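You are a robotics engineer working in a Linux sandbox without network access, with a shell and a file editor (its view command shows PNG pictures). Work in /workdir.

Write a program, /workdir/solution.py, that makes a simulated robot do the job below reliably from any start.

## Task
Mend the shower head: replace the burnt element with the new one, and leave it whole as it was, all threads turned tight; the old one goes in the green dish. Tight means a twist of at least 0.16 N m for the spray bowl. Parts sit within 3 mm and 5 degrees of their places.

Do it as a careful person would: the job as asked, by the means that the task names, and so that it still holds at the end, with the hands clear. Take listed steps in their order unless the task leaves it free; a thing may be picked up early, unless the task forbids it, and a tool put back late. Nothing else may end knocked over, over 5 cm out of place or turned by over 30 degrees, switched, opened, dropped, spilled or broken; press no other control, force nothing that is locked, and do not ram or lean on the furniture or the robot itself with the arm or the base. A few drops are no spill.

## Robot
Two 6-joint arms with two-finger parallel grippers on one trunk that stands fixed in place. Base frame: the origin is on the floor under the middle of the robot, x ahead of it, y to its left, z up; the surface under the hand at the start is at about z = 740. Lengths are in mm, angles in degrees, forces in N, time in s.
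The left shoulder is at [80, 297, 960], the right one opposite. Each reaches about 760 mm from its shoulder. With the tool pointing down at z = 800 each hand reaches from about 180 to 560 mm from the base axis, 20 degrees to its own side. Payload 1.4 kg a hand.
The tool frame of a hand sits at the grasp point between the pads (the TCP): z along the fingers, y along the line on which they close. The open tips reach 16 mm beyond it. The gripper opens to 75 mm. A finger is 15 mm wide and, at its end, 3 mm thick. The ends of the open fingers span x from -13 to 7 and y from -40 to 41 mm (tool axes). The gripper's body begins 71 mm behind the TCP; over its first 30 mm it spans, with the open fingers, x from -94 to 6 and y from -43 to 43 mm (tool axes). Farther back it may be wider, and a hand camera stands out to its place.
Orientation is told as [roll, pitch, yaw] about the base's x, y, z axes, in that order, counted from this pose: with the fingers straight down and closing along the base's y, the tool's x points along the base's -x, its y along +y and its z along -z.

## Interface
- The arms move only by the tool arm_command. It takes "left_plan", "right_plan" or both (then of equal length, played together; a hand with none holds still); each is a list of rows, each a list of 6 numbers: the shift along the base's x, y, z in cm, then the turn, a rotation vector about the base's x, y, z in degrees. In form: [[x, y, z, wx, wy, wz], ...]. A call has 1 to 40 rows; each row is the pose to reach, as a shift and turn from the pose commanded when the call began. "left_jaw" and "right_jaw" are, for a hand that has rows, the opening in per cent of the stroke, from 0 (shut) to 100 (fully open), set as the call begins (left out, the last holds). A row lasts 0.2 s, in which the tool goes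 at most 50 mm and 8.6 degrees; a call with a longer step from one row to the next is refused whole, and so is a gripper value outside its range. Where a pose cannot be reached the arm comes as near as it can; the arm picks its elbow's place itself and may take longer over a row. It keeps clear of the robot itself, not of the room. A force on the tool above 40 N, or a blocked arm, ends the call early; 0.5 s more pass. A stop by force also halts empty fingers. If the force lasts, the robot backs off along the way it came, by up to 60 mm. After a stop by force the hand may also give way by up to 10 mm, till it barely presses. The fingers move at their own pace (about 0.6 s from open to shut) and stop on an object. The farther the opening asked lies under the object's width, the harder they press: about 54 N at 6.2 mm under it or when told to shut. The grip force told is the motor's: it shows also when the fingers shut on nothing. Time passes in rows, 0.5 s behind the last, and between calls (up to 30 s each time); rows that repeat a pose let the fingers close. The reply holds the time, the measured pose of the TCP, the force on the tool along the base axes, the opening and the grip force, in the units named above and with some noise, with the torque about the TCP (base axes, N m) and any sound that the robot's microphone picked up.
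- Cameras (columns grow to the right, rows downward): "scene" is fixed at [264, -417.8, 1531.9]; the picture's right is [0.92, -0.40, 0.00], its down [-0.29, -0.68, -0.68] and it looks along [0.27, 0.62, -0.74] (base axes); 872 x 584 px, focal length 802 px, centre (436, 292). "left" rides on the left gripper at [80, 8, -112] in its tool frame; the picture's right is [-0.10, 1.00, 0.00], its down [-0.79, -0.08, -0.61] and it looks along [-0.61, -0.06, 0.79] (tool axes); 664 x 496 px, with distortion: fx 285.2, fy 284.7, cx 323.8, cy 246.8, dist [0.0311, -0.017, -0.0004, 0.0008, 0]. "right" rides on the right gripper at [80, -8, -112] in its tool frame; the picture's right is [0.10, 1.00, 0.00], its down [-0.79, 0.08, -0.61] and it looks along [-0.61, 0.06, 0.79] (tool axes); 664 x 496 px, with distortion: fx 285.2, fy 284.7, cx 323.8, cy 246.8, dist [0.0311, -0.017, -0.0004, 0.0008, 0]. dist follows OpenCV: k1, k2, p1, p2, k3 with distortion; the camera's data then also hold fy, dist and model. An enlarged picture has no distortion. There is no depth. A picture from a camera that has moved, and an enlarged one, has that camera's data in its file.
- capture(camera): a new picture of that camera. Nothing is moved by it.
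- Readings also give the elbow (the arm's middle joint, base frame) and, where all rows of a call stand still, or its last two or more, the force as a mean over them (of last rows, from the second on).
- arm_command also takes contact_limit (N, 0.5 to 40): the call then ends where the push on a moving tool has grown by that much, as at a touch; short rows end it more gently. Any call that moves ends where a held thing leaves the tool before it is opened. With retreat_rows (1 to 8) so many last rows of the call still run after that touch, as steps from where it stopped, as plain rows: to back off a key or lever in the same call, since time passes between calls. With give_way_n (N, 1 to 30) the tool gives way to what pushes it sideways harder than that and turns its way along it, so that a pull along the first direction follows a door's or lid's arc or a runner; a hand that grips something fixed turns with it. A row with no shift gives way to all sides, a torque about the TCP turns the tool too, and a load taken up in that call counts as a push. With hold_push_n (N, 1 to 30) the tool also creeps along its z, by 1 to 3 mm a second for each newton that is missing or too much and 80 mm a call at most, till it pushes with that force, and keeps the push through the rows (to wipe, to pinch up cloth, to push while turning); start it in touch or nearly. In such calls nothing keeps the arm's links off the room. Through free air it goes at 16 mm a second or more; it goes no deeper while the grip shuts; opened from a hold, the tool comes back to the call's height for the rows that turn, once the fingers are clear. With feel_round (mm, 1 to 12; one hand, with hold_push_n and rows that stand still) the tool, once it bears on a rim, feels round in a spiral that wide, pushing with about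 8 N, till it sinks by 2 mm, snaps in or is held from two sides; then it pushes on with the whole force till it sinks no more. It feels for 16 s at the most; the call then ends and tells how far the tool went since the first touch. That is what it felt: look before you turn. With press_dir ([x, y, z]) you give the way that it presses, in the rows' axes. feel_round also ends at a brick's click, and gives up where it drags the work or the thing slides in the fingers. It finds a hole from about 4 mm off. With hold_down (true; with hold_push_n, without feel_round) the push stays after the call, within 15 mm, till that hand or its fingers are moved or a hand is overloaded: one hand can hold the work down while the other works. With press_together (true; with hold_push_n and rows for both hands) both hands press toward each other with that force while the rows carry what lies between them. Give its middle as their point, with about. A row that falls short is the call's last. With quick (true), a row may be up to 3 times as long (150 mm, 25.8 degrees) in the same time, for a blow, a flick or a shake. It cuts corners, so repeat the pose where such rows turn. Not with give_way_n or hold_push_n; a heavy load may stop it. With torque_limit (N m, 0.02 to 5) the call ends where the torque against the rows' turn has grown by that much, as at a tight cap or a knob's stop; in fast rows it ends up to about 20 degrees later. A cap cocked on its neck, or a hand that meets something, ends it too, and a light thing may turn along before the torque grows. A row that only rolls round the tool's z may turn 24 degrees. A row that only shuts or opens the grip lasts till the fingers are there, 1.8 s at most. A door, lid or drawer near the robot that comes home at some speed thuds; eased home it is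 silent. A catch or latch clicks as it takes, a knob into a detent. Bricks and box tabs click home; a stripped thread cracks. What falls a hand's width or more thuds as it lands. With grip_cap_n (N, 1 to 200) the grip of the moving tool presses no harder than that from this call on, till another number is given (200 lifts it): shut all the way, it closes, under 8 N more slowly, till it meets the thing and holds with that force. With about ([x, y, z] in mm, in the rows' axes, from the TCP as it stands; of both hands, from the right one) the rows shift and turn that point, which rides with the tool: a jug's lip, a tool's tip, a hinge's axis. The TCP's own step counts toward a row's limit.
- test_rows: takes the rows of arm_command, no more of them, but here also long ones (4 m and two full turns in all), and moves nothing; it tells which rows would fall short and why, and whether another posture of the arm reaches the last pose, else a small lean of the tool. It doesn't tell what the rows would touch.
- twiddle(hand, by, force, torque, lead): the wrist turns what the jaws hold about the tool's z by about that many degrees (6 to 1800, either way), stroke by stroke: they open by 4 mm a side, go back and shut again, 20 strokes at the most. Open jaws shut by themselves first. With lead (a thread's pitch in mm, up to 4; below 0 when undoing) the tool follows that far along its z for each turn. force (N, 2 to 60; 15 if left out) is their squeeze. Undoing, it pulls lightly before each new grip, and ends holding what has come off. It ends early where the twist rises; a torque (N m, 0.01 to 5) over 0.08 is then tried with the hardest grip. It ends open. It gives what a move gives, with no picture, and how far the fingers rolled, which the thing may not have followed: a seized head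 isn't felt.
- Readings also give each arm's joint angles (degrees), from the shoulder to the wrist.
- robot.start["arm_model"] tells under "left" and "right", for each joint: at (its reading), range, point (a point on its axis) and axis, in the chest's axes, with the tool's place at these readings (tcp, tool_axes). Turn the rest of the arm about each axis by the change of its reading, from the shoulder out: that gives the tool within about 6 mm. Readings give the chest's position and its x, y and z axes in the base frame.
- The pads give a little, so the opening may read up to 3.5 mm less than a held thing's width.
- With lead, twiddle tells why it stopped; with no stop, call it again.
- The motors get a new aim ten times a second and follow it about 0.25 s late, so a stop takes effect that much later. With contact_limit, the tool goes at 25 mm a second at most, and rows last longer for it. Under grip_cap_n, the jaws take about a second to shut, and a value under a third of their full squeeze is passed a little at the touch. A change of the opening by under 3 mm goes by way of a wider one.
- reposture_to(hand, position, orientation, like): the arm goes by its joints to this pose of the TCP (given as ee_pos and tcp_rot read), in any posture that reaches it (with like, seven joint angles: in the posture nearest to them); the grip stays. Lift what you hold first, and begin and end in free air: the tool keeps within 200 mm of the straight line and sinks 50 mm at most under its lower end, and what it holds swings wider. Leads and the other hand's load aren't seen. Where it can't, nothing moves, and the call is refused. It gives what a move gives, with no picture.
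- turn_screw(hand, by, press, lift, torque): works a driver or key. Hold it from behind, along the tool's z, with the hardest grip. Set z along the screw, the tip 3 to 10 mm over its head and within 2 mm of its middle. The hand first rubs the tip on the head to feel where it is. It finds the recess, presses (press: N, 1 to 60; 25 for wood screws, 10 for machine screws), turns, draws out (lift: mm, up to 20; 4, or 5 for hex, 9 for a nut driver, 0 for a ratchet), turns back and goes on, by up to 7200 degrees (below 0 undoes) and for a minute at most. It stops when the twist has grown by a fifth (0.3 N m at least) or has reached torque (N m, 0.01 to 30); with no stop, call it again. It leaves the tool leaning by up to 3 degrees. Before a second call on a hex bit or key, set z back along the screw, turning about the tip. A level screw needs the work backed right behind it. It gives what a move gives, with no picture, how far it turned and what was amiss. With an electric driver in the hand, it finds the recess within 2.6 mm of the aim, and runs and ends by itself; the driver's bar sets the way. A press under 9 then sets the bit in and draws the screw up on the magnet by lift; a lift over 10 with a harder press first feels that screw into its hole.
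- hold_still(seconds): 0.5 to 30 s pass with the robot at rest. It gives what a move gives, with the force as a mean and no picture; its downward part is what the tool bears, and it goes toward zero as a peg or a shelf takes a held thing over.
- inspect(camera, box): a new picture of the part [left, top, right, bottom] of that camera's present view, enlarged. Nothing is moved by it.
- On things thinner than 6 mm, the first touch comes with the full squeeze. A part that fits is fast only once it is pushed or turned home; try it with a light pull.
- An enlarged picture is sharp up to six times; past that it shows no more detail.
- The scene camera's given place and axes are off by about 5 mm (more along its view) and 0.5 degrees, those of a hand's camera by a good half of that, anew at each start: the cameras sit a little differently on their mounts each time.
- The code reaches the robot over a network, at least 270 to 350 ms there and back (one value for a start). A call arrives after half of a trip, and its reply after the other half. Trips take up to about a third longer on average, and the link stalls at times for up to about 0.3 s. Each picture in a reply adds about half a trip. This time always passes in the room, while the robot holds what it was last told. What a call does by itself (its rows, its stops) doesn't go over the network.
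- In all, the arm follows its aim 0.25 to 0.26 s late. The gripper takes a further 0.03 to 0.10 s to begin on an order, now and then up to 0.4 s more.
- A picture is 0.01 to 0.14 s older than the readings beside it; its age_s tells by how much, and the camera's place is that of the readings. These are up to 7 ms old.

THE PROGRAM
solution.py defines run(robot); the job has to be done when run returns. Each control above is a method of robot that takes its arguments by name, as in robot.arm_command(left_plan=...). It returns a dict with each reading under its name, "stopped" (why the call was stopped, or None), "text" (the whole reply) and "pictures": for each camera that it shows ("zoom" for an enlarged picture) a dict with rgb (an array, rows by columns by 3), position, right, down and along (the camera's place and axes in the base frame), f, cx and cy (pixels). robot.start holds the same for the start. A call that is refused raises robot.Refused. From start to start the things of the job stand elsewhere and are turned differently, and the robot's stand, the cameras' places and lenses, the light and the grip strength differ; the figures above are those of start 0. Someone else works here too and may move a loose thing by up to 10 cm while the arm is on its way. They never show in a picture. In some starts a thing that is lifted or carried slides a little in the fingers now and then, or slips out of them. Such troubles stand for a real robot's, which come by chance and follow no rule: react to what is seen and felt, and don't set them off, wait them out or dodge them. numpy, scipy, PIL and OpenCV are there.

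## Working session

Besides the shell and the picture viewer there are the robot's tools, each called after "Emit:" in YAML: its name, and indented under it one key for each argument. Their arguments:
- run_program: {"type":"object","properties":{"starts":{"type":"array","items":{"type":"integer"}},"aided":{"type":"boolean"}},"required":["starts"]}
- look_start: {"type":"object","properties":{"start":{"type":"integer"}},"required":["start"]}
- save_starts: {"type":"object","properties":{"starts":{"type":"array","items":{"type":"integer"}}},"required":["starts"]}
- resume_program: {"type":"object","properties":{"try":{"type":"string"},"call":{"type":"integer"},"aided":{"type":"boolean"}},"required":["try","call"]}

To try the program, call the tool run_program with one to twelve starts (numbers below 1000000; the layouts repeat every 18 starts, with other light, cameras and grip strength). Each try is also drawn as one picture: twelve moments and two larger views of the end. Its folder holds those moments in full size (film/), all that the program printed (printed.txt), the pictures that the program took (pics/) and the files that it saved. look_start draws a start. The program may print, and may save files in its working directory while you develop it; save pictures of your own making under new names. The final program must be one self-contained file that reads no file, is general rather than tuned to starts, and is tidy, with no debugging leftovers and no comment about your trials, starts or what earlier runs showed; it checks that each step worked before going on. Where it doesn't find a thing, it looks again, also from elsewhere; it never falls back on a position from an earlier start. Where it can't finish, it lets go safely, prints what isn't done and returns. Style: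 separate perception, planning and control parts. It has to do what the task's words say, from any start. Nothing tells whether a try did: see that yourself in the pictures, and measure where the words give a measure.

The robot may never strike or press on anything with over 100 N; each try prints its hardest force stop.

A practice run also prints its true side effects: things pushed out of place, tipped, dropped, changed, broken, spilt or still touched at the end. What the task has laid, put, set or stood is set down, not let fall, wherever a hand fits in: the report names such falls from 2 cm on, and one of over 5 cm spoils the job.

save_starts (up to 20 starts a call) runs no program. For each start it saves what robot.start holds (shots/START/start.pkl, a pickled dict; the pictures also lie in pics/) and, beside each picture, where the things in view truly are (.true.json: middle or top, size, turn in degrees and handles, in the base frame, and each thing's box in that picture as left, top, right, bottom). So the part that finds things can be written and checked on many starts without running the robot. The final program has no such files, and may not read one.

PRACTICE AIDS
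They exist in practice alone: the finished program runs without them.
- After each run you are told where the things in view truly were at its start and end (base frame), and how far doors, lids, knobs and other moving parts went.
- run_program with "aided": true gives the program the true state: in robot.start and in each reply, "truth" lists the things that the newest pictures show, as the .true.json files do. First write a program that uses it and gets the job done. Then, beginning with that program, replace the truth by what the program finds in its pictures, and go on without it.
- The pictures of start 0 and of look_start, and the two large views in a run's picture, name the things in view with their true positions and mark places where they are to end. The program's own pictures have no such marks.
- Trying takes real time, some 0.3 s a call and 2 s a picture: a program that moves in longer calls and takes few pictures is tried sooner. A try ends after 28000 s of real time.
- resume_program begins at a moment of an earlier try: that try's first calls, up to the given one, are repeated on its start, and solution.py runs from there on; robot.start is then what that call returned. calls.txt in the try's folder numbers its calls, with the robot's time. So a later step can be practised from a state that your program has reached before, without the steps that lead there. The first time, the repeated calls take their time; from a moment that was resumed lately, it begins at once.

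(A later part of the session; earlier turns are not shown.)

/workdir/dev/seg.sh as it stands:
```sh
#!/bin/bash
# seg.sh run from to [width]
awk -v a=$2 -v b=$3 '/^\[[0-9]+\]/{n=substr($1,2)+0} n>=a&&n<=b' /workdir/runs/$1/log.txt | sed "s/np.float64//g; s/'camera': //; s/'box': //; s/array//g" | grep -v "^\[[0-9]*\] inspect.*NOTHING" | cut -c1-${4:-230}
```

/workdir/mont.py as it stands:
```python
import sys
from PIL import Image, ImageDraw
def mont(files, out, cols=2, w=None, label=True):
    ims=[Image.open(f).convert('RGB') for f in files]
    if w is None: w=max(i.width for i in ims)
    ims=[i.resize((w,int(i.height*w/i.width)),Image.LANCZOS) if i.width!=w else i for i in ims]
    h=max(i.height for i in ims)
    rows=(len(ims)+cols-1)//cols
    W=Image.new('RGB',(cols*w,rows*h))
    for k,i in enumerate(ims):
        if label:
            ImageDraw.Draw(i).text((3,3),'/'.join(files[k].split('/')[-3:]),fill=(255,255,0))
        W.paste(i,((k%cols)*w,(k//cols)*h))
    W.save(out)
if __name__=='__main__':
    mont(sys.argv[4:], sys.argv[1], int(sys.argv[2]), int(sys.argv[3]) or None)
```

```bash
cd /workdir && grep -E ">>>|#####|seen|hold_push|Trouble" runs/040_start105/log.txt | sed "s/'press_dir.*}//" | cut -c1-210
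```

```text
##### 0 0 0
[235] t=543.0 arm_ left 10 [0. 0. 0. 0. 0. 0.] {'hold_push_n': 3.0,  -> p=[474.0, 192.2, 871.0] r=[3.0, -31.1, -13.5] F=[-1.3, 0.4, -1.9] Tz=-0.06 w=33.2 g=37.8 
   >>> pressed: bowl [476.0, 190.0, 832.0] yaw 90.0 tilt 0 housing [508.0, 190.0, 775.0] yaw -90.0 tilt 0
   >>> lifted: bowl [479.0, 190.0, 845.0] yaw 90.0 tilt 0 housing [506.0, 191.0, 774.0] yaw -90.0 tilt 0
##### 0 10 3
[249] t=566.9 arm_ left 10 [0. 0. 0. 0. 0. 0.] {'hold_push_n': 3.0,  -> p=[472.2, 192.2, 871.0] r=[3.2, -30.7, -13.5] F=[-1.5, 0.9, -0.3] Tz=-0.06 w=33.2 g=37.8 
   >>> pressed: bowl [475.0, 191.0, 832.0] yaw 90.0 tilt 0 housing [506.0, 191.0, 775.0] yaw -90.0 tilt 0
[253] t=572.4 arm_ left 4 [  0.1   0.7   0.    0.    0.  -10. ] {'hold_push_n': 3.0,  -> p=[473.0, 193.2, 870.4] r=[2.9, -30.8, -21.4] F=[-0.4, 0.5, 5.5] Tz=0.07 w=33.2 g=38.0 
   seen [ 0.   0.3 43.3]
   >>> turned: bowl [475.0, 191.0, 831.0] yaw 82.0 tilt 0 housing [507.0, 191.0, 775.0] yaw -91.0 tilt 0
   >>> lifted: bowl [475.0, 191.0, 838.0] yaw 81.0 tilt 0 housing [506.0, 191.0, 781.0] yaw -91.0 tilt 0
   >>> undone: bowl [476.0, 189.0, 839.0] yaw 96.0 tilt 1 housing [506.0, 189.0, 774.0] yaw -89.0 tilt 0
##### 0 25 3
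[270] t=602.8 arm_ left 10 [0. 0. 0. 0. 0. 0.] {'hold_push_n': 3.0,  -> p=[476.2, 191.2, 870.8] r=[3.6, -30.2, -12.9] F=[-2.7, 0.4, 0.8] Tz=0.02 w=32.6 g=36.2 
   >>> pressed: bowl [475.0, 189.0, 832.0] yaw 77.0 tilt 0 housing [506.0, 189.0, 775.0] yaw -89.0 tilt 0
[274] t=608.8 arm_ left 7 [ -0.1   0.2   0.   -0.    0.  -25. ] {'hold_push_n': 3.0,  -> p=[477.0, 191.0, 870.4] r=[3.6, -30.9, -36.8] F=[-3.3, 1.0, 1.0] Tz=0.08 w=32.6 g=36.9 
   seen [-0.2 -0.7 44.2]
   >>> turned: bowl [475.0, 189.0, 832.0] yaw 53.0 tilt 0 housing [506.0, 189.0, 775.0] yaw -90.0 tilt 0
   >>> lifted: bowl [475.0, 190.0, 838.0] yaw 52.0 tilt 1 housing [506.0, 191.0, 781.0] yaw -90.0 tilt 1
   >>> undone: bowl [480.0, 189.0, 841.0] yaw 97.0 tilt 0 housing [506.0, 191.0, 774.0] yaw -90.0 tilt 0
##### 0 50 3
[291] t=639.4 arm_ left 10 [0. 0. 0. 0. 0. 0.] {'hold_push_n': 3.0,  -> p=[475.9, 192.9, 870.9] r=[3.6, -30.4, -12.9] F=[-2.5, 1.2, -1.3] Tz=-0.02 w=32.6 g=36.9 
   >>> pressed: bowl [475.0, 191.0, 832.0] yaw 77.0 tilt 0 housing [506.0, 191.0, 775.0] yaw -91.0 tilt 0
[295] t=646.5 arm_ left 12 [ -0.1   0.4   0.    0.   -0.  -50. ] {'hold_push_n': 3.0,  -> p=[478.4, 191.8, 869.7] r=[3.2, -31.3, -61.5] F=[-4.1, 0.2, 5.0] Tz=0.09 w=32.6 g=36.3 
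   seen [ 0.   0.3 42.9]
   >>> turned: bowl [475.0, 191.0, 831.0] yaw 28.0 tilt 0 housing [506.0, 191.0, 775.0] yaw -91.0 tilt 0
   >>> lifted: bowl [475.0, 191.0, 836.0] yaw 27.0 tilt 0 housing [506.0, 191.0, 779.0] yaw -91.0 tilt 0
   >>> undone: bowl [478.0, 189.0, 837.0] yaw 96.0 tilt 1 housing [506.0, 191.0, 774.0] yaw -90.0 tilt 0
##### 0 90 3
[312] t=678.6 arm_ left 10 [0. 0. 0. 0. 0. 0.] {'hold_push_n': 3.0,  -> p=[476.2, 193.0, 870.7] r=[3.6, -30.8, -12.6] F=[-4.4, 1.4, -1.4] Tz=0.04 w=32.6 g=36.5 
   >>> pressed: bowl [475.0, 191.0, 832.0] yaw 77.0 tilt 0 housing [506.0, 191.0, 775.0] yaw -90.0 tilt 0
[316] t=687.0 arm_ left 20 [  0.2   0.5   0.    0.    0.  -90. ] {'hold_push_n': 3.0,  -> p=[479.5, 189.7, 870.5] r=[3.6, -31.9, -102.0] F=[-4.2, -0.3, 1.5] Tz=0.06 w=32.6 g=37.1 
   seen [ 0.1  0.3 42.6]
   >>> turned: bowl [474.0, 191.0, 831.0] yaw -12.0 tilt 0 housing [506.0, 191.0, 775.0] yaw -91.0 tilt 0
   >>> lifted: bowl [474.0, 191.0, 836.0] yaw -13.0 tilt 0 housing [506.0, 191.0, 780.0] yaw -91.0 tilt 0
   >>> undone: bowl [479.0, 185.0, 837.0] yaw 97.0 tilt 1 housing [506.0, 191.0, 774.0] yaw -90.0 tilt 0
##### 40 25 3
[336] t=726.6 arm_ left 10 [0. 0. 0. 0. 0. 0.] {'hold_push_n': 3.0,  -> p=[473.3, 194.2, 870.9] r=[3.7, -31.8, 25.9] F=[-2.7, -0.9, 2.3] Tz=0.0 w=32.9 g=36.2 
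   >>> pressed: bowl [475.0, 192.0, 832.0] yaw 116.0 tilt 1 housing [506.0, 191.0, 775.0] yaw -90.0 tilt 1
[340] t=732.6 arm_ left 7 [  0.2   0.1   0.    0.   -0.  -25. ] {'hold_push_n': 3.0,  -> p=[475.5, 194.4, 870.9] r=[3.6, -31.7, 2.0] F=[1.6, -2.3, 1.8] Tz=0.08 w=32.9 g=36.4 
   seen [-0.   0.2 42.9]
   >>> turned: bowl [475.0, 192.0, 832.0] yaw 92.0 tilt 1 housing [506.0, 191.0, 775.0] yaw -91.0 tilt 1
   >>> lifted: bowl [475.0, 192.0, 839.0] yaw 92.0 tilt 1 housing [506.0, 191.0, 782.0] yaw -91.0 tilt 1
   >>> undone: bowl [477.0, 191.0, 840.0] yaw 136.0 tilt 2 housing [506.0, 191.0, 774.0] yaw -90.0 tilt 0
##### -30 25 3
[357] t=767.5 arm_ left 10 [0. 0. 0. 0. 0. 0.] {'hold_push_n': 3.0,  -> p=[477.9, 190.3, 870.6] r=[4.0, -32.5, -43.0] F=[-2.8, 0.9, 1.0] Tz=-0.01 w=32.9 g=36.7 
   >>> pressed: bowl [475.0, 190.0, 832.0] yaw 47.0 tilt 0 housing [507.0, 190.0, 775.0] yaw -91.0 tilt 0
[361] t=773.5 arm_ left 7 [ -0.    0.3   0.    0.    0.  -25. ] {'hold_push_n': 3.0,  -> p=[479.2, 190.4, 870.5] r=[4.1, -33.0, -67.2] F=[-4.7, 0.6, 2.0] Tz=0.06 w=32.9 g=36.4 
   seen [-0.   0.  43.5]
   >>> turned: bowl [475.0, 190.0, 832.0] yaw 23.0 tilt 0 housing [507.0, 190.0, 775.0] yaw -91.0 tilt 0
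   >>> lifted: bowl [475.0, 191.0, 836.0] yaw 22.0 tilt 1 housing [506.0, 191.0, 780.0] yaw -91.0 tilt 1
   >>> undone: bowl [478.0, 189.0, 839.0] yaw 67.0 tilt 1 housing [506.0, 191.0, 774.0] yaw -91.0 tilt 0
##### 0 90 2
[381] t=809.1 arm_ left 10 [0. 0. 0. 0. 0. 0.] {'hold_push_n': 3.0,  -> p=[477.1, 193.7, 871.2] r=[3.9, -32.6, -13.7] F=[-1.2, -0.2, -1.8] Tz=-0.02 w=33.0 g=36.4 
   >>> pressed: bowl [475.0, 191.0, 832.0] yaw 76.0 tilt 0 housing [506.0, 191.0, 775.0] yaw -91.0 tilt 0
[385] t=817.4 arm_ left 20 [  0.2   0.2   0.   -0.    0.  -90. ] {'hold_push_n': 2.0,  -> p=[480.1, 191.0, 870.4] r=[3.9, -34.2, -102.7] F=[-1.2, -1.7, 1.9] Tz=0.06 w=33.0 g=36.4 
   seen [ 0.1  0.5 42.4]
   >>> turned: bowl [475.0, 192.0, 831.0] yaw -13.0 tilt 0 housing [506.0, 191.0, 775.0] yaw -91.0 tilt 0
   >>> lifted: bowl [475.0, 192.0, 837.0] yaw -13.0 tilt 0 housing [506.0, 191.0, 781.0] yaw -91.0 tilt 0
   >>> undone: bowl [480.0, 185.0, 838.0] yaw 96.0 tilt 1 housing [506.0, 191.0, 774.0] yaw -90.0 tilt 0
```

```bash
cd /workdir && dev/seg.sh 039_start111 232 275 250 | grep -v "inspect"; python dev/rev.py 039 | cut -c1-420
```

```text
[232] t=536.3 arm_ left 10 [  2.9  -5.1 -29.1  -0.7  -0.4   0.7] {'left_jaw': 76.0} -> p=[626.4, 322.6, 847.6] r=[-7.9, -35.9, 7.0] F=[-2.1, 0.9, 1.3] Tz=-0.01 w=56.6 g=0.2 
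      fit BOWL p=[630.1 324.2 749.6] d=[-0.2 -0.1 -0.4] tilt=[ 0.1  0.  57.3] yaw=-174.7 share=0.80 n=320
      dots p=[630.  324.2 749.8] tilt=[ 0.1 -0. ] yaw=-174.8 share=0.97 n=101
[234] t=539.9 arm_ left 8 [ -1.4   1.1 -21.6  -0.2   0.1   0.7]  -> p=[624.9, 323.7, 827.2] r=[-8.3, -35.8, 7.8] F=[-0.2, -1.4, 1.4] Tz=-0.02 w=56.6 g=0.0 
      fit BOWL p=[630.2 325.8 749.7] d=[ 0.1  1.6 -0.1] tilt=[ 0.1 -0.  57.3] yaw=-174.8 share=0.77 n=296
      dots p=[630.  325.8 749.9] tilt=[-0. -0.] yaw=-174.6 share=0.94 n=94
[236] t=543.4 arm_ left 8 [-0.2  1.9 -1.6  0.2  0.1  0.1]  -> p=[624.8, 324.5, 825.3] r=[-8.3, -35.8, 8.0] F=[-0.9, -0.7, 1.4] Tz=-0.04 w=56.6 g=0.1 
      fit BOWL p=[629.9 326.7 749.7] d=[-0.2  0.9 -0.2] tilt=[ 0.1 -0.  57.3] yaw=-174.6 share=0.76 n=291
      dots p=[629.7 326.7 749.9] tilt=[-0.  0.] yaw=-174.5 share=0.95 n=95
[238] t=547.0 arm_ left 2 [0. 0. 0. 0. 0. 0.] {'grip_cap_n': 40.0, 'left_jaw': 0.0} -> p=[626.0, 325.6, 824.9] r=[-8.1, -36.0, 8.1] F=[-6.4, -1.1, 1.2] Tz=-0.09 w=33.0 g=34.3 
    take ('spray bowl', 900, None)
[239] t=552.2 arm_ left 22 [-102.9 -228.4  116.3    0.     0.   -30. ]  -> p=[521.3, 98.8, 934.2] r=[-8.8, -34.3, -20.5] F=[5.0, -1.9, -0.9] Tz=0.0 w=33.0 g=33.9 
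      fit BOWL p=[519.8  98.8 859.2] d=[ 0.4 -1.  -0.1] tilt=[ 4.8 -2.  57.1] yaw=156.9 share=0.83 n=298
      dots p=[519.8  98.8 859.4] tilt=[ 4.6 -1.9] yaw=156.8 share=1.00 n=91
      fit BOWL p=[523.1  96.8 866.7] d=[-2.5  3.2  0.7] tilt=[ 1.7 -0.7 57.3] yaw=0.0 share=0.93 n=139
      dots p=[522.9  96.5 867. ] tilt=[ 1.9 -0.9] yaw=-26.7 share=0.98 n=42
      fit HOUSING_SIDE p=[525.4  93.9 758.8] d=[-0.3  0.3  0. ] tilt=[-0.  -0.  57.3] yaw=2.9 share=0.58 n=232
    see_in_housing ('spray bowl', ([ -2.3,   2.8, 108.2]), ([ 1.8, -0.9]), -29.6, None)
[242] t=557.0 arm_ left 7 [  0.   -1.6 -10.3  -0.8  -1.9   0. ]  -> p=[520.0, 97.2, 928.7] r=[-8.8, -37.0, -20.7] F=[-0.1, 0.7, 0.2] Tz=0.03 w=33.0 g=34.3 
      fit BOWL p=[525.2  94.2 854. ] d=[ 0.   0.  -0.2] tilt=[-0.4  0.  57.3] yaw=156.3 share=0.83 n=298
      dots p=[525.2  94.3 854.2] tilt=[-0.5  0.1] yaw=156.3 share=0.99 n=91
      fit BOWL p=[525.3  94.3 862.9] d=[-0.4  0.7  1.2] tilt=[-0.8  0.3 57.3] yaw=0.0 share=0.91 n=173
      dots p=[524.9  93.7 863.4] tilt=[-0.8  0.2] yaw=-26.9 share=1.00 n=46
      fit HOUSING_SIDE p=[525.3  94.  758.8] d=[-0.3  0.4  0. ] tilt=[-0.  -0.  57.3] yaw=2.9 share=0.61 n=264
    see_in_housing ('spray bowl', ([ -0.4,  -0.3, 104.6]), ([-0.8,  0.3]), -29.8, None)
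[245] t=561.7 arm_ left 7 [ 0.4  0.3 -6.6  0.   0.   0. ]  -> p=[521.1, 96.9, 922.3] r=[-8.9, -37.1, -20.6] F=[-0.7, 0.4, -0.1] Tz=0.0 w=33.0 g=34.1 
      fit BOWL p=[527.2  94.2 847.5] d=[ 0.1 -0.  -0.2] tilt=[-0.7  0.2 57.3] yaw=156.3 share=0.83 n=299
      dots p=[527.1  94.2 847.7] tilt=[-0.9  0.3] yaw=156.3 share=0.99 n=91
      fit BOWL p=[526.3  93.7 856.5] d=[ 0.7  0.1 -0.3] tilt=[-0.8  0.4 57.3] yaw=0.0 share=0.87 n=187
      dots p=[525.7  92.7 857.2] tilt=[-0.8  0.3] yaw=-26.9 share=1.00 n=51
      fit HOUSING_SIDE p=[525.3  94.  758.8] d=[-0.3  0.4  0.1] tilt=[-0.  -0.  57.3] yaw=2.9 share=0.60 n=258
    see_in_housing ('spray bowl', ([ 0.3, -1.3, 98.4]), ([-0.7,  0.3]), -29.8, None)
[248] t=567.4 arm_ left 11 [  0.6   0.9 -40.3   0.3   0.7  -0.9]  -> p=[521.3, 97.3, 881.7] r=[-9.0, -36.3, -21.3] F=[-1.9, 0.9, -0.3] Tz=0.02 w=33.0 g=34.4 
      fit BOWL p=[525.5  94.6 806.8] d=[ 0.1 -0.  -0.2] tilt=[ 0.3 -0.  57.3] yaw=155.6 share=0.83 n=298
      dots p=[525.4  94.6 807. ] tilt=[0.2 0.1] yaw=155.6 share=0.99 n=91
      fit BOWL p=[524.6  92.6 815.4] d=[-1. -1. -1.] tilt=[ 0.   0.1 57.3] yaw=-0.0 share=0.82 n=298
      dots p=[524.4  92.2 815.9] tilt=[-0.  0.] yaw=-27.8 share=0.99 n=91
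      fit HOUSING_SIDE p=[525.3  94.  758.8] d=[-0.3  0.4  0. ] tilt=[-0.  -0.  57.3] yaw=2.9 share=0.51 n=155
    see_in_housing ('spray bowl', ([-1. , -1.8, 57.1]), ([-0. ,  0.1]), -30.7, None)
[251] t=572.6 arm_ left 7 [ 0.9  1.8 -6.1  0.   0.   0. ]  -> p=[522.1, 99.7, 876.8] r=[-9.0, -36.3, -21.4] F=[0.0, 0.0, 1.0] Tz=0.04 w=33.0 g=34.2 
      fit BOWL p=[526.7  97.  801.6] d=[ 0.   0.  -0.2] tilt=[ 0.1 -0.  57.3] yaw=155.5 share=0.78 n=278
      dots p=[526.7  97.  801.8] tilt=[-0.1  0.1] yaw=155.6 share=0.99 n=91
      fit BOWL p=[525.6  95.1 810.1] d=[-0.1  1.6 -0.6] tilt=[-0.   0.1 57.3] yaw=0.0 share=0.77 n=296
      dots p=[525.3  94.6 810.6] tilt=[-0.  0.] yaw=-27.9 share=0.99 n=94
      fit HOUSING_SIDE p=[525.2  93.9 758.9] d=[-0.4  0.3  0.1] tilt=[ 0.  -0.  57.3] yaw=2.9 share=0.49 n=135
    see_in_housing ('spray bowl', ([ 0.1,  0.8, 51.7]), ([-0.1,  0.1]), -30.8, None)
[254] t=578.2 arm_ left 10 [0. 0. 0. 0. 0. 0.] {'hold_push_n': 3.0, 'press_dir': [0.0, 0.0, -1.0]} -> p=[522.8, 98.8, 868.6] r=[-9.1, -36.7, -21.5] F=[-3.9, 2.0, -2.8] Tz=0.01 w=33.0 g=34.1 
      fit BOWL p=[527.   96.7 793.5] d=[-0.7  0.4 -0.2] tilt=[ 0.4 -0.2 57.3] yaw=155.4 share=0.80 n=289
      dots p=[527.   96.7 793.7] tilt=[ 0.3 -0.1] yaw=155.4 share=1.00 n=92
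      fit BOWL p=[525.7  94.7 802. ] d=[ 0.1  1.1 -0.4] tilt=[ 0.3 -0.  57.3] yaw=0.0 share=0.77 n=313
      dots p=[525.5  94.3 802.4] tilt=[ 0.3 -0.1] yaw=-28.1 share=0.96 n=96
      fit HOUSING_SIDE p=[525.2  94.  759.2] d=[-0.4  0.4  0.4] tilt=[ 0.1 -0.  57.3] yaw=2.9 share=0.59 n=130
    see_in_housing ('spray bowl', ([ 0.2,  0.3, 43.2]), ([ 0.1, -0.1]), -31.0, None)
[257] t=584.6 arm_ left 16 [  4.5   2.3   0.   -0.   -0.  -70. ]  -> p=[514.8, 103.3, 864.5] r=[-14.3, -36.2, -87.1] F=[4.4, -2.3, -5.3] Tz=0.07 w=33.0 g=33.9 
[258] t=586.0 arm_ left 2 [0. 0. 0. 0. 0. 0.] {'left_jaw': 76.0} -> p=[527.0, 99.1, 872.1] r=[-9.1, -37.7, -91.5] F=[0.5, 0.0, 4.2] Tz=0.01 w=56.8 g=0.2 
[259] t=587.0 arm_ left 33 [-16.8  -2.   11.3   3.4  -1.9 133.1]  -> p=[527.0, 99.1, 872.2] r=[-9.0, -37.7, -91.5] F=[0.2, 0.4, 3.0] Tz=0.01 w=56.8 g=0.2 ['left hand out of reach, approached as far as the arm can: row 1 (row 1: joint 4 at its end (1 
      fit BOWL p=[525.1 100.4 801.3] d=[11.6  0.8 12.2] tilt=[ 0.4  2.1 57.3] yaw=87.3 share=0.33 n=123
      dots p=[526.   98.6 801.1] tilt=[0.  1.9] yaw=77.2 share=0.07 n=6
      fit BOWL p=[525.1 100.4 801.2] d=[11.5  0.8 12.1] tilt=[ 0.8  0.2 57.3] yaw=87.3 share=0.41 n=129
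      dots p=[524.6 102.4 801.2] tilt=[ 1.7 -3.3] yaw=86.4 share=0.90 n=83
[262] t=590.6 arm_ left 40 [ -5.   -0.9  30.6   2.3   2.3 100.6]  -> p=[524.7, 100.5, 875.3] r=[-9.2, -37.6, -91.4] F=[0.5, 0.7, -1.3] Tz=0.03 w=57.0 g=0.2 ['left hand out of reach, approached as far as the arm can: row 3 (row 3: joint 4 at its end (
[263] t=594.6 arm_ left 16 [  1.   -1.5 -11.6   0.7   0.7  32.5]  -> p=[526.8, 98.6, 870.0] r=[-9.0, -36.6, -59.9] F=[-0.9, 0.4, 1.7] Tz=-0.07 w=57.0 g=0.0 
      fit BOWL p=[523.1  94.  796.4] d=[-3.6 -4.2 -4.6] tilt=[-0.1  1.7 57.3] yaw=86.5 share=0.75 n=275
      dots p=[523.1  94.  796.5] tilt=[-0.2  1.8] yaw=85.6 share=0.95 n=91
[265] t=604.5 arm_ left 40 [ -9.2  -3.4  23.    0.9   4.6 101.6]  -> p=[519.5, 93.9, 894.0] r=[-9.0, -32.2, 41.8] F=[-0.6, 0.8, 1.4] Tz=-0.06 w=57.0 g=0.1 
[266] t=606.1 arm_ left 4 [ 1.5 -0.7 -6.4  0.   0.   0. ]  -> p=[518.2, 95.0, 886.3] r=[-8.1, -32.0, 41.5] F=[-0.6, 0.5, 1.1] Tz=-0.01 w=57.0 g=0.1 
      fit BOWL p=[537.8  95.6 792.3] d=[15.  -0.7 -4.2] tilt=[-5.1  1.2 57.1] yaw=85.6 share=0.72 n=280
      dots p=[537.7  95.6 792.5] tilt=[-5.2  1.1] yaw=85.9 share=0.99 n=102
[268] t=609.8 arm_ left 9 [ 7.8 -0.6 -4.8  0.3  5.4 -0.4]  -> p=[527.4, 94.9, 882.0] r=[-4.2, -28.8, 40.1] F=[0.2, -0.2, 1.9] Tz=0.04 w=57.0 g=0.0 
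      fit BOWL p=[529.8  98.6 791.5] d=[0.6 1.2 0.4] tilt=[ 0.1 -0.2 57.3] yaw=85.9 share=0.74 n=298
      dots p=[529.8  98.6 791.7] tilt=[ 0.  -0.3] yaw=86.5 share=0.98 n=101
[270] t=613.3 arm_ left 8 [ -0.8   2.1   0.   -0.   -0.  -30. ]  -> p=[525.8, 97.7, 876.2] r=[-3.5, -27.9, 10.0] F=[4.3, -2.2, -0.3] Tz=0.03 w=57.0 g=0.0 
      fit BOWL p=[526.5  96.7 793.1] d=[-3.4 -1.4  1.4] tilt=[ 1.3  0.6 57.3] yaw=86.5 share=0.75 n=284
      dots p=[526.4  96.8 793.4] tilt=[1.2 0.5] yaw=86.1 share=0.99 n=99
[272] t=616.8 arm_ left 8 [  0.3   2.2   0.   -0.    0.  -30. ]  -> p=[527.7, 98.5, 880.1] r=[-4.2, -28.4, -19.7] F=[-4.9, 1.4, -0.7] Tz=0.04 w=57.0 g=0.1 
      fit BOWL p=[523.4  97.5 792.9] d=[-4.8 -0.  -0.5] tilt=[ 1.8 -0.1 57.3] yaw=86.1 share=0.69 n=274
      dots p=[523.4  97.5 793.2] tilt=[ 1.7 -0.1] yaw=85.9 share=0.98 n=101
[274] t=620.3 arm_ left 8 [  1.4   1.8   0.    0.    0.  -30. ]  -> p=[530.6, 100.0, 880.5] r=[-3.6, -28.6, -50.0] F=[-5.5, 1.1, -0.1] Tz=0.06 w=57.0 g=0.1 
      fit BOWL p=[522.4  99.2 794.4] d=[-3.6  1.9  1.4] tilt=[ 1.3 -0.7 57.3] yaw=85.9 share=0.72 n=289
      dots p=[522.4  99.2 794.6] tilt=[ 1.2 -0.8] yaw=86.2 share=0.90 n=91
039_start101 prepare@0 remove_bowl@21 remove_chamber@107 discard_burnt@125 <pop@142> insert_new@161 <snap@190> refit_chamber@195 refit_bowl@225 
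    !231 Trouble: the spray bowl isn't where it was withdraw@349
    min: BOWL=0.08@230 resting ELEMENT=0.0@14 shape=0.58@228 dots=0.02@230 HOUSING_SIDE=0.51@97 CHAMBER=0.73@197 HOUSING=0.78@130 ELEMENT=0.75@163 pins=0.68@168 resting BOWL=0.79@236
039_start102 prepare@0 remove_bowl@10 remove_chamber@96 discard_burnt@114 <pop@129> insert_new@143 <snap@193> refit_chamber@198 refit_bowl@230 
    !265 Trouble: the spray bowl isn't where it was 
    !297 Trouble: the spray bowl isn't to be seen 
    !327 Trouble: the spray bowl isn't to be seen 
    !357 Trouble: the spray bowl isn't to be seen 
    !387 Trouble: the spray bowl isn't to be seen 
    !417 Trouble: the spray bowl isn't to be seen 
    !447 Trouble: the spray bowl isn't to be seen 
    !476 Trouble: the spray bowl isn't to be seen free_hands@476 withdraw@476 
    !476 Not done: screwing the spray bowl on tight.
    min: BOWL=0.17@264 resting ELEMENT=0.94@7 shape=0.5@233 dots=0.03@264 HOUSING_SIDE=0.49@86 CHAMBER=0.81@100 HOUSING=0.75@119 ELEMENT=0.79@145 pins=0.59@176 resting BOWL=0.12@376
039_start103 prepare@0 remove_bowl@10 remove_chamber@100 discard_burnt@118 <pop@133> insert_new@147 <snap@175> refit_chamber@180 refit_bowl@215 withdraw@337
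    min: BOWL=0.55@31 resting ELEMENT=0.8@7 shape=0.66@12 dots=0.66@253 HOUSING_SIDE=0.49@323 CHAMBER=0.76@182 HOUSING=0.81@210 ELEMENT=0.91@127 pins=0.64@167
039_start104 prepare@0 remove_bowl@10 remove_chamber@102 discard_burnt@120 <pop@138> <stop@145> insert_new@152 <F12@190> refit_chamber@195 refit_bowl@229 withdraw@338
    min: BOWL=0.71@40 resting ELEMENT=0.86@7 shape=0.58@232 dots=0.9@300 HOUSING_SIDE=0.5@92 CHAMBER=0.69@106 HOUSING=0.81@124 ELEMENT=0.83@154 pins=0.63@169
039_start105 prepare@0 remove_bowl@10 remove_chamber@94 discard_burnt@112 <pop@127> insert_new@141 <snap@170> refit_chamber@175 refit_bowl@207 
    !247 Trouble: the spray bowl isn't where it was 
    !275 Trouble: the spray bowl isn't to be seen 
    !301 Trouble: the spray bowl isn't to be seen 
    !329 Trouble: the spray bowl isn't to be seen 
    !355 Trouble: the spray bowl isn't to be seen 
    !381 Trouble: the spray bowl isn't to be seen 
    !407 Trouble: the spray bowl isn't to be seen 
    !433 Trouble: the spray bowl isn't to be seen free_hands@433 withdraw@433 
    !433 Not done: screwing the spray bowl on tight.
    min: BOWL=0.15@246 resting ELEMENT=0.93@7 shape=0.54@210 dots=0.02@246 HOUSING_SIDE=0.48@236 CHAMBER=0.76@177 HOUSING=0.79@117 ELEMENT=0.75@143 pins=0.63@156 resting BOWL=0.0@261
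039_start106 prepare@0 remove_bowl@16 remove_chamber@102 discard_burnt@120 <pop@137> insert_new@151 
    !154 Trouble: the new element isn't where it was <snap@209> refit_chamber@214 refit_bowl@244 withdraw@351
    min: BOWL=0.66@288 resting ELEMENT=0.0@9 shape=0.57@247 dots=0.38@261 HOUSING_SIDE=0.46@273 CHAMBER=0.68@216 HOUSING=0.83@125 ELEMENT=0.28@153 pins=0.29@183
039_start107 prepare@0 remove_bowl@10 remove_chamber@98 discard_burnt@116 <pop@131> insert_new@145 <F15@183> refit_chamber@188 refit_bowl@219 
    !254 Trouble: the spray bowl isn't where it was 
    !284 Trouble: the spray bowl isn't to be seen 
    !312 Trouble: the spray bowl isn't to be seen 
    !339 Trouble: the spray bowl isn't to be seen 
    !367 Trouble: the spray bowl isn't to be seen 
    !395 Trouble: the spray bowl isn't to be seen 
    !423 Trouble: the spray bowl isn't to be seen 
    !450 Trouble: the spray bowl isn't to be seen free_hands@450 withdraw@450 
    !450 Not done: screwing the spray bowl on tight.
    min: BOWL=0.2@253 resting ELEMENT=0.91@7 shape=0.56@222 dots=0.02@254 HOUSING_SIDE=0.49@246 CHAMBER=0.74@100 HOUSING=0.81@214 ELEMENT=0.77@147 pins=0.57@165 resting BOWL=0.0@274
039_start108 prepare@0 remove_bowl@16 remove_chamber@104 discard_burnt@122 <pop@137> insert_new@151 <snap@181> refit_chamber@186 refit_bowl@215 <reach@325> withdraw@327
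    min: BOWL=0.7@261 resting ELEMENT=0.0@9 shape=0.58@218 dots=0.0@232 HOUSING_SIDE=0.51@94 CHAMBER=0.82@190 HOUSING=0.78@127 ELEMENT=0.82@153 pins=0.65@162
039_start109 prepare@0 remove_bowl@27 remove_chamber@123 discard_burnt@143 <pop@160> insert_new@179 <snap@207> refit_chamber@212 refit_bowl@243 withdraw@363
    min: BOWL=0.71@336 resting ELEMENT=0.0@16 shape=0.57@246 dots=0.0@258 HOUSING_SIDE=0.49@113 CHAMBER=0.84@127 HOUSING=0.8@148 ELEMENT=0.88@181 pins=0.66@199
039_start110 prepare@0 remove_bowl@10 remove_chamber@96 discard_burnt@114 <pop@131> insert_new@145 <snap@175> refit_chamber@180 refit_bowl@210 
    !216 Trouble: the spray bowl isn't where it was 
    !242 Trouble: the spray bowl can't be made out in the fingers withdraw@375
    min: BOWL=0.12@216 resting ELEMENT=0.89@7 shape=0.54@213 dots=0.0@216 HOUSING_SIDE=0.48@362 CHAMBER=0.7@184 HOUSING=0.79@119 ELEMENT=0.82@147 pins=0.68@167 resting BOWL=0.84@221
039_start111 prepare@0 remove_bowl@10 remove_chamber@106 discard_burnt@128 <pop@145> insert_new@159 <snap@187> refit_chamber@192 refit_bowl@226 <reach@259> <reach@262> withdraw@346
    min: BOWL=0.3@104 resting ELEMENT=0.81@7 shape=0.62@229 dots=0.07@260 HOUSING_SIDE=0.49@253 CHAMBER=0.77@194 HOUSING=0.82@133 ELEMENT=0.84@161 pins=0.69@176
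039_start112 prepare@0 remove_bowl@10 remove_chamber@96 discard_burnt@114 <pop@129> insert_new@143 <snap@176> refit_chamber@181 refit_bowl@212 withdraw@324
    min: BOWL=0.53@38 resting ELEMENT=0.88@7 shape=0.56@12 dots=0.11@227 HOUSING_SIDE=0.48@86 CHAMBER=0.81@108 HOUSING=0.76@119 ELEMENT=0.85@179 pins=0.69@165
```

```bash
cd /workdir && dev/seg.sh 039_start108 318 330 420 | grep "arm_"; echo; dev/seg.sh 039_start104 140 147 330 | grep -v inspect; echo ; dev/seg.sh 039_start104 180 195 250 | grep -v "inspect\|fit "; echo;  dev/seg.sh 039_start107 172 188 250 | grep -v "inspect\|fit "
```

```text
[318] t=770.7 arm_ left 26 [  -3.3    9.1    1.6   -2.1   -3.2 -121.1] {'torque_limit': 0.25} -> p=[520.2, 196.7, 863.0] r=[-3.0, -32.5, -40.6] F=[1.6, 0.3, 1.9] Tz=-0.05 w=33.2 g=35.6 ['stopped in row 20 (left hand): the torque grew by the amount asked; the commanded pose is now the measured one']
[320] t=773.4 arm_ left 2 [ 0.1  0.1  0.   0.   0.  -2.5]  -> p=[520.6, 197.3, 863.0] r=[-3.0, -32.4, -40.6] F=[-5.1, 0.4, -2.6] Tz=0.25 w=33.2 g=35.6 
[321] t=774.7 arm_ left 2 [ 0.1  0.1  0.   0.  -0.  -2.5]  -> p=[521.1, 197.7, 863.2] r=[-3.3, -32.1, -42.5] F=[-4.9, -0.6, -1.0] Tz=0.31 w=33.2 g=35.9 
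[322] t=776.0 arm_ left 2 [ 0.1  0.1  0.   0.   0.  -2.5]  -> p=[521.0, 198.3, 863.1] r=[-3.2, -32.3, -45.0] F=[-3.7, -0.5, -2.1] Tz=0.36 w=33.2 g=36.1 
[323] t=777.2 arm_ left 2 [ 0.1  0.1  0.   0.   0.  -2.5]  -> p=[521.2, 198.2, 863.2] r=[-3.3, -32.2, -47.4] F=[-3.8, -0.8, -2.6] Tz=0.35 w=33.1 g=35.1 
[324] t=778.5 arm_ left 2 [ 0.1  0.1  0.   0.  -0.  -2.5]  -> p=[521.5, 198.8, 863.3] r=[-3.6, -32.1, -48.7] F=[-3.5, -1.6, -1.7] Tz=0.58 w=33.0 g=35.5 
[325] t=780.1 arm_ left 2 [0. 0. 0. 0. 0. 0.] {'left_jaw': 76.0} -> p=[521.3, 198.5, 863.4] r=[-3.7, -32.1, -48.5] F=[-1.2, -0.2, 0.3] Tz=0.0 w=57.2 g=0.0 ["left hand out of reach, approached as far as the arm can: row 1 (row 1: the arm can't take that pose from this posture; short by 0.0 mm and 3.0 degrees)"]
[326] t=781.9 arm_ left 4 [ 0.  0. 45.  0.  0.  0.]  -> p=[522.3, 197.3, 904.5] r=[-3.5, -32.3, -48.8] F=[0.3, -0.6, -2.2] Tz=-0.01 w=57.2 g=0.0 
[328] t=788.1 arm_ left 20 [-357.   302.7   55.4    0.8   32.   107.5] {'left_jaw': 100.0} -> p=[166.1, 502.6, 963.0] r=[-0.4, -5.3, 59.2] F=[2.0, 1.7, 0.2] Tz=-0.04 w=74.9 g=0.0 
[329] t=793.8 arm_ right 24 [-269.4 -489.2  -36.1   -1.9   37.6 -122.7] {'right_jaw': 100.0} -> p=[164.4, -500.3, 961.5] r=[0.1, -5.3, -59.3] F=[0.4, -2.4, 0.6] Tz=0.03 w=75.1 g=0.0 

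[140] t=363.8 arm_ left 9 [-42.5  40.3  83.4   0.    0.    0. ]  -> p=[448.8, 112.8, 860.5] r=[-52.2, 1.8, 49.5] F=[2.7, -0.7, -1.7] Tz=0.03 w=0.3 g=43.2 
[141] t=368.7 arm_ left 20 [-283.8  387.2   99.5   35.4   39.1   11.2] {'left_jaw': 100.0} -> p=[165.6, 500.2, 958.8] r=[0.0, -4.6, 60.3] F=[2.1, 2.2, 0.8] Tz=0.0 w=74.9 g=0.0 
[142] t=373.1 arm_ right 18 [   7.  -253.1   30.   -12.6   23.8  -36.7]  -> p=[534.7, -223.1, 882.5] r=[1.0, -4.1, 9.3] F=[3.1, -0.2, -1.6] Tz=0.05 w=31.1 g=40.4 
[143] capture {'right'}
      dish [ 499.6 -225.7  756. ] 0.67
    see_dish (True, ([ 499.6, -225.7,  756. ]), None)
      fit ELEMENT p=[ 522.1 -223.1  844.7] d=[ 0.4 -0.3 -0.1] tilt=[25.7  1.6 51.2] yaw=-37.7 share=0.97 n=226
    into_dish ('right', (11.3), 29, ([ 17. , -14.6,   7.8]))
[145] t=379.7 arm_ right 14 [-39.   -7.8 -60.8 -15.6 -41.8  34.9]  -> p=[491.9, -230.5, 820.4] r=[-34.5, -32.3, 57.2] F=[-1.3, -0.3, 0.7] Tz=-0.01 w=30.9 g=41.5 ['stops so far: 1', 'stopped in row 14 (right hand): the arm was blocked; the commanded pose is now the measured one']
[146] t=384.1 arm_ right 18 [0. 0. 0. 0. 0. 0.] {'hold_push_n': 2.0, 'press_dir': [0.0, 0.0, -1.0]} -> p=[496.2, -229.0, 786.4] r=[-35.2, -33.0, 57.6] F=[0.7, 0.4, 1.9] Tz=-0.01 w=30.9 g=41.6 ['stops so far: 1']
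[147] t=385.6 arm_ right 2 [0. 0. 0. 0. 0. 0.] {'right_jaw': 73.33333333333333} -> p=[495.7, -229.5, 785.8] r=[-35.1, -32.9, 57.5] F=[0.4, 0.4, 0.9] Tz=0.01 w=54.8 g=0.1 ['stops so far: 1']

    see_in_housing ('new element', ([ 0.5,  0.8, 42.4]), ([0.2, 0.2]), -0.6, None)
[182] t=445.3 arm_ left 3 [-0.6 -0.3 -6.8  0.   0.   0. ]  -> p=[519.6, 33.8, 839.2] r=[-6.5, -55.1, 29.2] F=[-1.3, 0.6, 2.4] Tz=-0.04 w=30.8 g=39.8 ['stops so far: 1']
[183] t=447.9 arm_ left 9 [0. 0. 0. 0. 0. 0.] {'hold_push_n': 4.0, 'press_dir': [-0.17939879266533348, -0.0792313804736428, -0.9805806756909201]} -> p=[519.3, 33.8, 833.5] r=[-6.5, -55.8, 29.4] F=[-2.8, 1.8, 5.8] Tz=-0.06 w=30.8 g=39.7 ['stops so far
    see_in_housing ('new element', ([ 1.3,  0.5, 31.2]), ([0.2, 0. ]), -0.4, None)
[186] t=452.8 arm_ left 10 [0. 0. 0. 0. 0. 0.] {'hold_push_n': 7.0, 'press_dir': [-0.17899316719240643, -0.08014352475384219, -0.9805806756909202]} -> p=[520.4, 34.0, 831.6] r=[-6.8, -57.0, 30.3] F=[-5.6, 1.5, 8.6] Tz=-0.05 w=30.8 g=40.1 ['stops so f
[187] t=454.8 arm_ left 6 [ 0.  0. 28.  0.  0.  0.]  -> p=[518.8, 32.6, 846.4] r=[-7.6, -55.7, 30.7] F=[2.2, 0.0, -5.4] Tz=-0.03 w=30.8 g=40.3 ['stops so far: 1']
    see_in_housing ('new element', ([ 0.3,  0. , 30.9]), ([1. , 0.4]), -0.1, None)
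[190] t=459.0 arm_ left 6 [  0.   0. -28.   0.   0.   0.]  -> p=[518.4, 34.1, 832.0] r=[-6.8, -56.7, 30.5] F=[-5.6, -0.4, 10.2] Tz=0.02 w=30.8 g=40.0 ['stops so far: 1']
[191] t=460.4 arm_ left 2 [0. 0. 0. 0. 0. 0.] {'left_jaw': 73.33333333333333} -> p=[518.6, 34.1, 825.8] r=[-7.0, -56.0, 30.4] F=[0.5, -0.3, 1.8] Tz=0.02 w=54.6 g=0.0 ['stops so far: 1']
[192] t=461.9 arm_ left 3 [ 0.  0. 30.  0.  0.  0.]  -> p=[519.4, 32.8, 852.6] r=[-7.2, -56.0, 30.5] F=[-1.0, 1.0, -1.7] Tz=-0.01 w=54.6 g=0.1 ['stops so far: 1']
    see_in_housing ('new element', ([ 0.3,  0.1, 31.2]), ([0.1, 0.2]), 0.3, None)
[195] t=465.5 hold left   {'seconds': 0.5} -> p=[519.0, 33.2, 852.7] r=[-6.8, -55.9, 30.2] F=[-0.2, 0.0, -1.5] Tz=0.03 w=54.6 g=0.1 ['stops so far: 1']
=== checkpoint insert_new at call 195
##### refit_chamber t=465.5 undone=900
    best_grasp ('left', 'chamber', (Grasp(yaw=(-5.470677621145306), lean=(30.0), hold=None), (11.32455532033676)))

[172] t=438.4 arm_ left 8 [-1.4 -1.3 -0.7  0.   0.   0. ]  -> p=[466.5, 190.3, 842.0] r=[1.3, -57.0, -29.6] F=[-1.0, 0.1, 1.0] Tz=-0.04 w=30.9 g=43.4 
    see_in_housing ('new element', ([ 0. ,  0.4, 41.1]), ([-0.8, -0.6]), -0.9, None)
[175] t=441.8 arm_ left 2 [-0.5  0.3 -5.5  0.   0.   0. ]  -> p=[466.8, 190.2, 837.8] r=[1.4, -57.2, -29.6] F=[-0.1, 0.3, 2.1] Tz=-0.05 w=30.9 g=43.2 
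[176] t=444.5 arm_ left 9 [0. 0. 0. 0. 0. 0.] {'hold_push_n': 4.0, 'press_dir': [-0.17240210425769162, 0.09348290169361717, -0.9805806756909201]} -> p=[466.6, 190.5, 832.1] r=[1.4, -57.7, -29.6] F=[-3.2, 0.5, 6.0] Tz=-0.05 w=30.9 g=42.9 
    see_in_housing ('new element', ([ 0.7, -0.3, 31.1]), ([-1.3,  0. ]), -0.7, None)
[179] t=449.5 arm_ left 10 [0. 0. 0. 0. 0. 0.] {'hold_push_n': 7.0, 'press_dir': [-0.17245605049643803, 0.0933833449213964, -0.9805806756909202]} -> p=[467.4, 189.8, 830.5] r=[0.6, -58.7, -29.0] F=[-6.4, 4.3, 11.8] Tz=-0.24 w=30.9 g=43.5 
[180] t=451.5 arm_ left 6 [ 0.  0. 28.  0.  0.  0.]  -> p=[463.6, 190.1, 850.0] r=[0.7, -57.5, -29.1] F=[0.7, 0.6, -4.9] Tz=-0.14 w=30.9 g=43.4 
    see_in_housing ('new element', ([ 0. , -0.4, 31. ]), ([0.5, 0.1]), -0.9, None)
[183] t=455.6 arm_ left 6 [  0.   0. -28.   0.   0.   0.]  -> p=[467.6, 189.5, 830.8] r=[0.7, -58.7, -29.1] F=[-7.9, 3.3, 12.0] Tz=-0.13 w=30.9 g=43.1 
[184] t=457.9 arm_ left 2 [0. 0. 0. 0. 0. 0.] {'left_jaw': 73.33333333333333} -> p=[468.1, 189.0, 832.3] r=[0.4, -59.0, -29.0] F=[1.1, -0.4, -0.5] Tz=0.0 w=54.8 g=0.0 
[185] t=459.6 arm_ left 3 [ 0.  0. 30.  0.  0.  0.]  -> p=[466.1, 190.3, 855.0] r=[0.8, -58.3, -29.0] F=[0.7, 0.5, -1.5] Tz=-0.01 w=54.8 g=0.1 
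    see_in_housing ('new element', ([ 0.2, -0.1, 31.1]), ([ 0., -0.]), -0.8, None)
[188] t=463.0 hold left   {'seconds': 0.5} -> p=[466.2, 190.3, 855.0] r=[0.8, -58.0, -29.1] F=[-0.3, -0.8, -2.4] Tz=0.01 w=54.8 g=0.1 
=== checkpoint insert_new at call 188
##### refit_chamber t=463.0 undone=900
    best_grasp ('left', 'chamber', (Grasp(yaw=(15.50638010813931), lean=(30.0), hold=None), (11.32455532033676)))
```

```bash
cd /workdir && for r in 101 106 108 109; do echo == $r; dev/seg.sh 039_start$r 4 27 200 | grep -E "resting|hunt|capture|dish" ; done; ls runs/039_start106/fit00* runs/039_start108/fit00* runs/039_start109/fit00* runs/039_start101/fit00*
```

```text
== 101
[5] capture {'scene'}
      dish [461.4 -89.3 756. ] 0.44
    see_dish (False, None, None)
[7] capture {'left'}
    see_dish (False, None, None)
[10] capture {'left'}
      dish [460.3 -78.  756. ] 0.83
    see_dish (True, ([460.3, -78. , 756. ]), None)
[12] capture {'scene'}
      resting ELEMENT at [598.8 -15.5 752. ] p=[587.7  -5.  752.6] tilt=[-0.4  0.8 57.3] share=0.46 n=90
      resting ELEMENT at [532.8 121.5 788. ] p=[532.8 121.5 788. ] tilt=[ 0.   0.  57.3] share=0.00 n=0
[16] capture {'left'}
      resting ELEMENT at [592.3   8.6 752. ] p=[589.   14.1 757.8] tilt=[-0.9  1.  57.3] share=0.55 n=102
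    hunt ('new element', ([593.5,   7.8, 776.5]), ([-0.9,  1. , 57.3]), None)
== 106
[5] capture {'scene'}
      dish [367.8 112.3 756. ] 0.76
    see_dish (True, ([367.8, 112.3, 756. ]), None)
[6] capture {'scene'}
      resting ELEMENT at [496.8 128.2 752. ] p=[496.2 122.7 747.4] tilt=[ 0.2  0.1 57.3] share=0.49 n=105
      resting ELEMENT at [505.   81.9 752. ] p=[496.7 120.2 745.5] tilt=[ 0.2  0.1 57.3] share=0.48 n=108
      resting ELEMENT at [471.2 247.1 788. ] p=[471.2 247.1 788. ] tilt=[ 0.   0.  57.3] share=0.00 n=0
[11] capture {'left'}
      resting ELEMENT at [486.8 133.6 752. ] p=[492.2 130.7 744.2] tilt=[-1.4 -2.6 57.2] share=0.72 n=122
    hunt ('new element', ([487.8, 135.2, 776.5]), ([-1.4, -2.6, 57.2]), None)
== 108
[5] capture {'scene'}
      dish [502.8 -63.9 756. ] 0.74
    see_dish (True, ([502.8, -63.9, 756. ]), None)
[6] capture {'scene'}
      resting ELEMENT at [522.2  40.  752. ] p=[520.9  58.6 738.3] tilt=[ 0.1  2.6 57.2] share=0.31 n=66
      resting ELEMENT at [524.5  63.4 752. ] p=[517.7  81.7 756.6] tilt=[ 0.4  0.4 57.3] share=0.41 n=89
      resting ELEMENT at [524.4 183.1 788. ] p=[524.4 183.1 788. ] tilt=[ 0.   0.  57.3] share=0.00 n=0
[11] capture {'left'}
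      resting ELEMENT at [533.9  79.6 752. ] p=[529.9  83.2 753. ] tilt=[ 1.7  0.3 57.3] share=0.67 n=120
    hunt ('new element', ([531.3,  82.5, 776.5]), ([ 1.7,  0.3, 57.3]), None)
== 109
[5] capture {'left'}
[8] capture {'scene'}
    see_dish (False, None, None)
[10] capture {'left'}
    see_dish (False, None, None)
[13] capture {'left'}
      dish [ 530.7 -173.6  756. ] 0.61
    see_dish (True, ([ 530.7, -173.6,  756. ]), None)
[15] capture {'scene'}
      resting ELEMENT at [528.2 128.2 788. ] p=[528.2 128.2 788. ] tilt=[ 0.   0.  57.3] share=0.00 n=0
[18] capture {'left'}
      resting ELEMENT at [528.2 128.2 788. ] p=[528.2 128.2 788. ] tilt=[ 0.   0.  57.3] share=0.00 n=0
[22] capture {'left'}
      resting ELEMENT at [470.  -38.1 752. ] p=[468.  -35.9 758.8] tilt=[-0.2  1.2 57.3] share=0.80 n=145
    hunt ('new element', ([471.2, -41.4, 776.5]), ([-0.2,  1.2, 57.3]), None)
runs/039_start101/fit004_001_BOWL.jpg
runs/039_start106/fit004_001_BOWL.jpg
runs/039_start106/fit007_002_resting.jpg
runs/039_start106/fit008_003_resting.jpg
runs/039_start106/fit009_004_resting.jpg
runs/039_start108/fit004_001_BOWL.jpg
runs/039_start108/fit007_002_resting.jpg
runs/039_start108/fit008_003_resting.jpg
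runs/039_start108/fit009_004_resting.jpg
runs/039_start109/fit006_001_BOWL.jpg
```

```bash
cd /workdir && python mont.py pics/m.png 3 600 runs/039_start106/fit007_002_resting.jpg runs/039_start108/fit008_003_resting.jpg runs/039_start101/fit013*resting.jpg runs/039_start101/fit017*resting.jpg runs/039_start109/pics/000_scene.png runs/039_start101/pics/000_scene.png
```

```text
(no output)
```

View /workdir/pics/m.png

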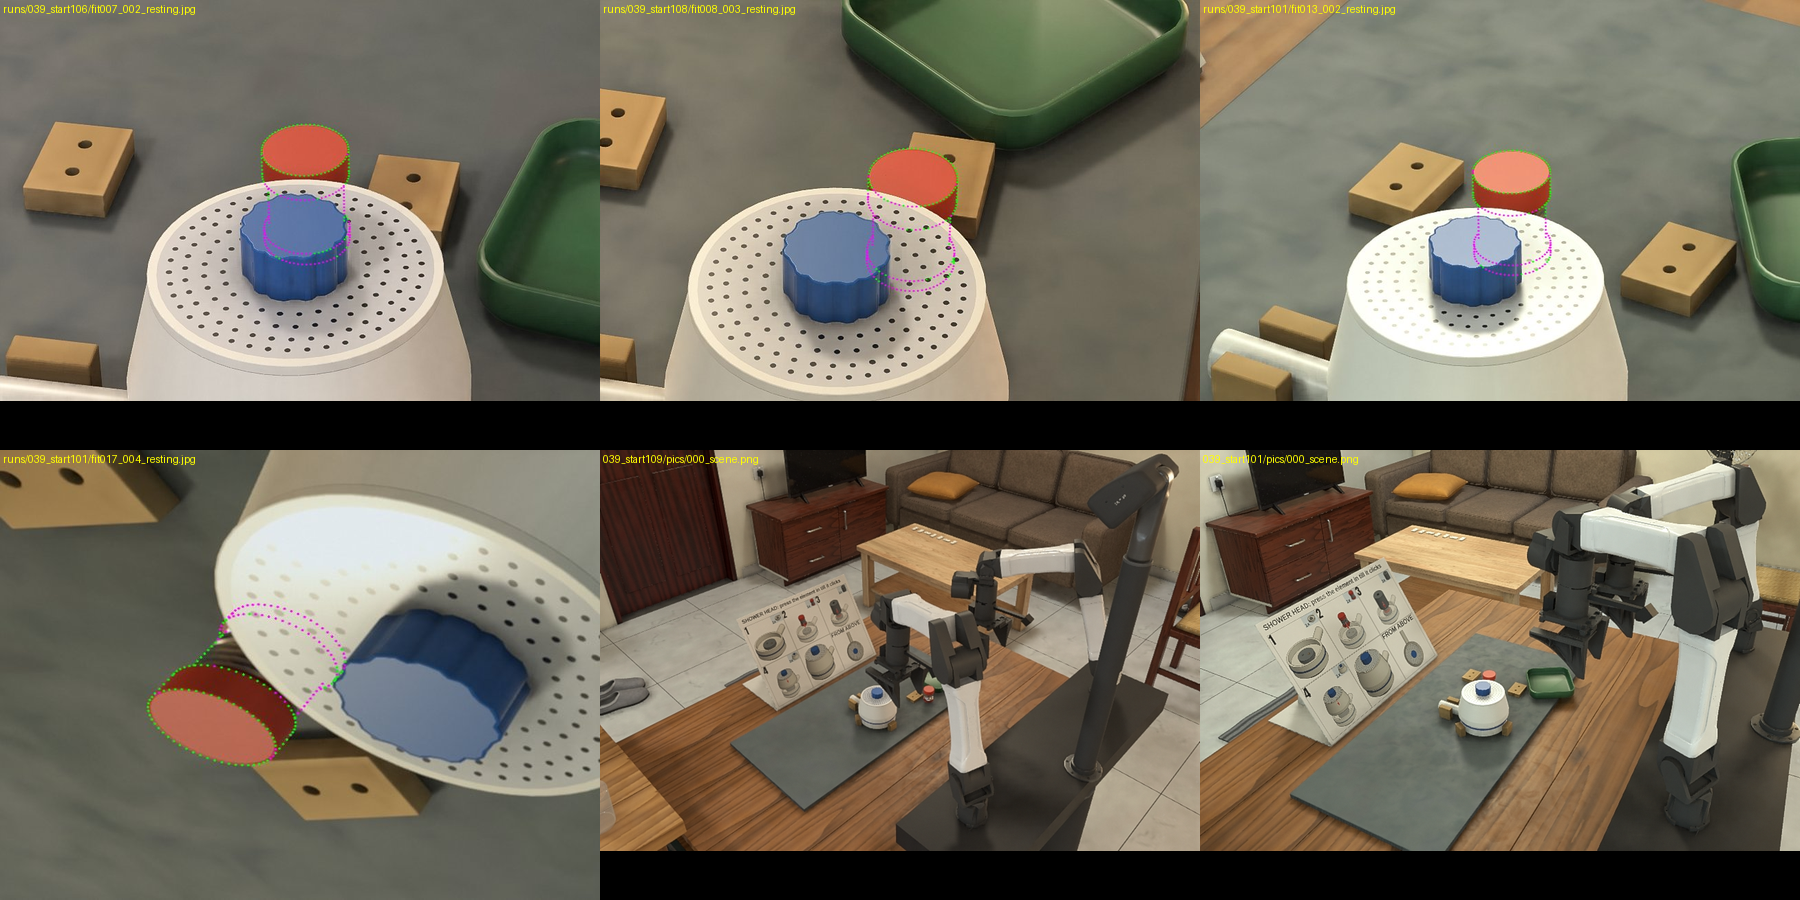

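```bash
cd /workdir && for r in runs/*; do f=$r/log.txt; [ -f $f ] || f=$r/printed.txt; [ -f $f ] || continue; n=$(grep -c "slipped" $f); full=$(grep -c "##### prepare" $f); if [ $n -gt 0 ]; then echo "$r full=$full: $(grep slipped $f | tr '\n' ';')"; fi; done; echo; for r in runs/*; do f=$r/log.txt; [ -f $f ] || f=$r/printed.txt; [ -f $f ] && grep -q "##### prepare" $f && grep -q "##### refit_bowl" $f && echo ${r##*start}; done | sort -n | uniq | tr '\n' ' '
```

```text
runs/026_start14 full=0:     raise Lost(f"the {part.name} slipped out of the fingers");<run_path>.Lost: the spray bowl slipped out of the fingers;
runs/034_start40 full=1: Trouble: the chamber slipped out of the fingers;
runs/038_start40 full=1: Trouble: the spray bowl slipped out of the fingers;

18 27 30 32 34 40 43 44 46 47 49 51 53 101 102 103 104 105 106 107 108 109 110 111 112 
```

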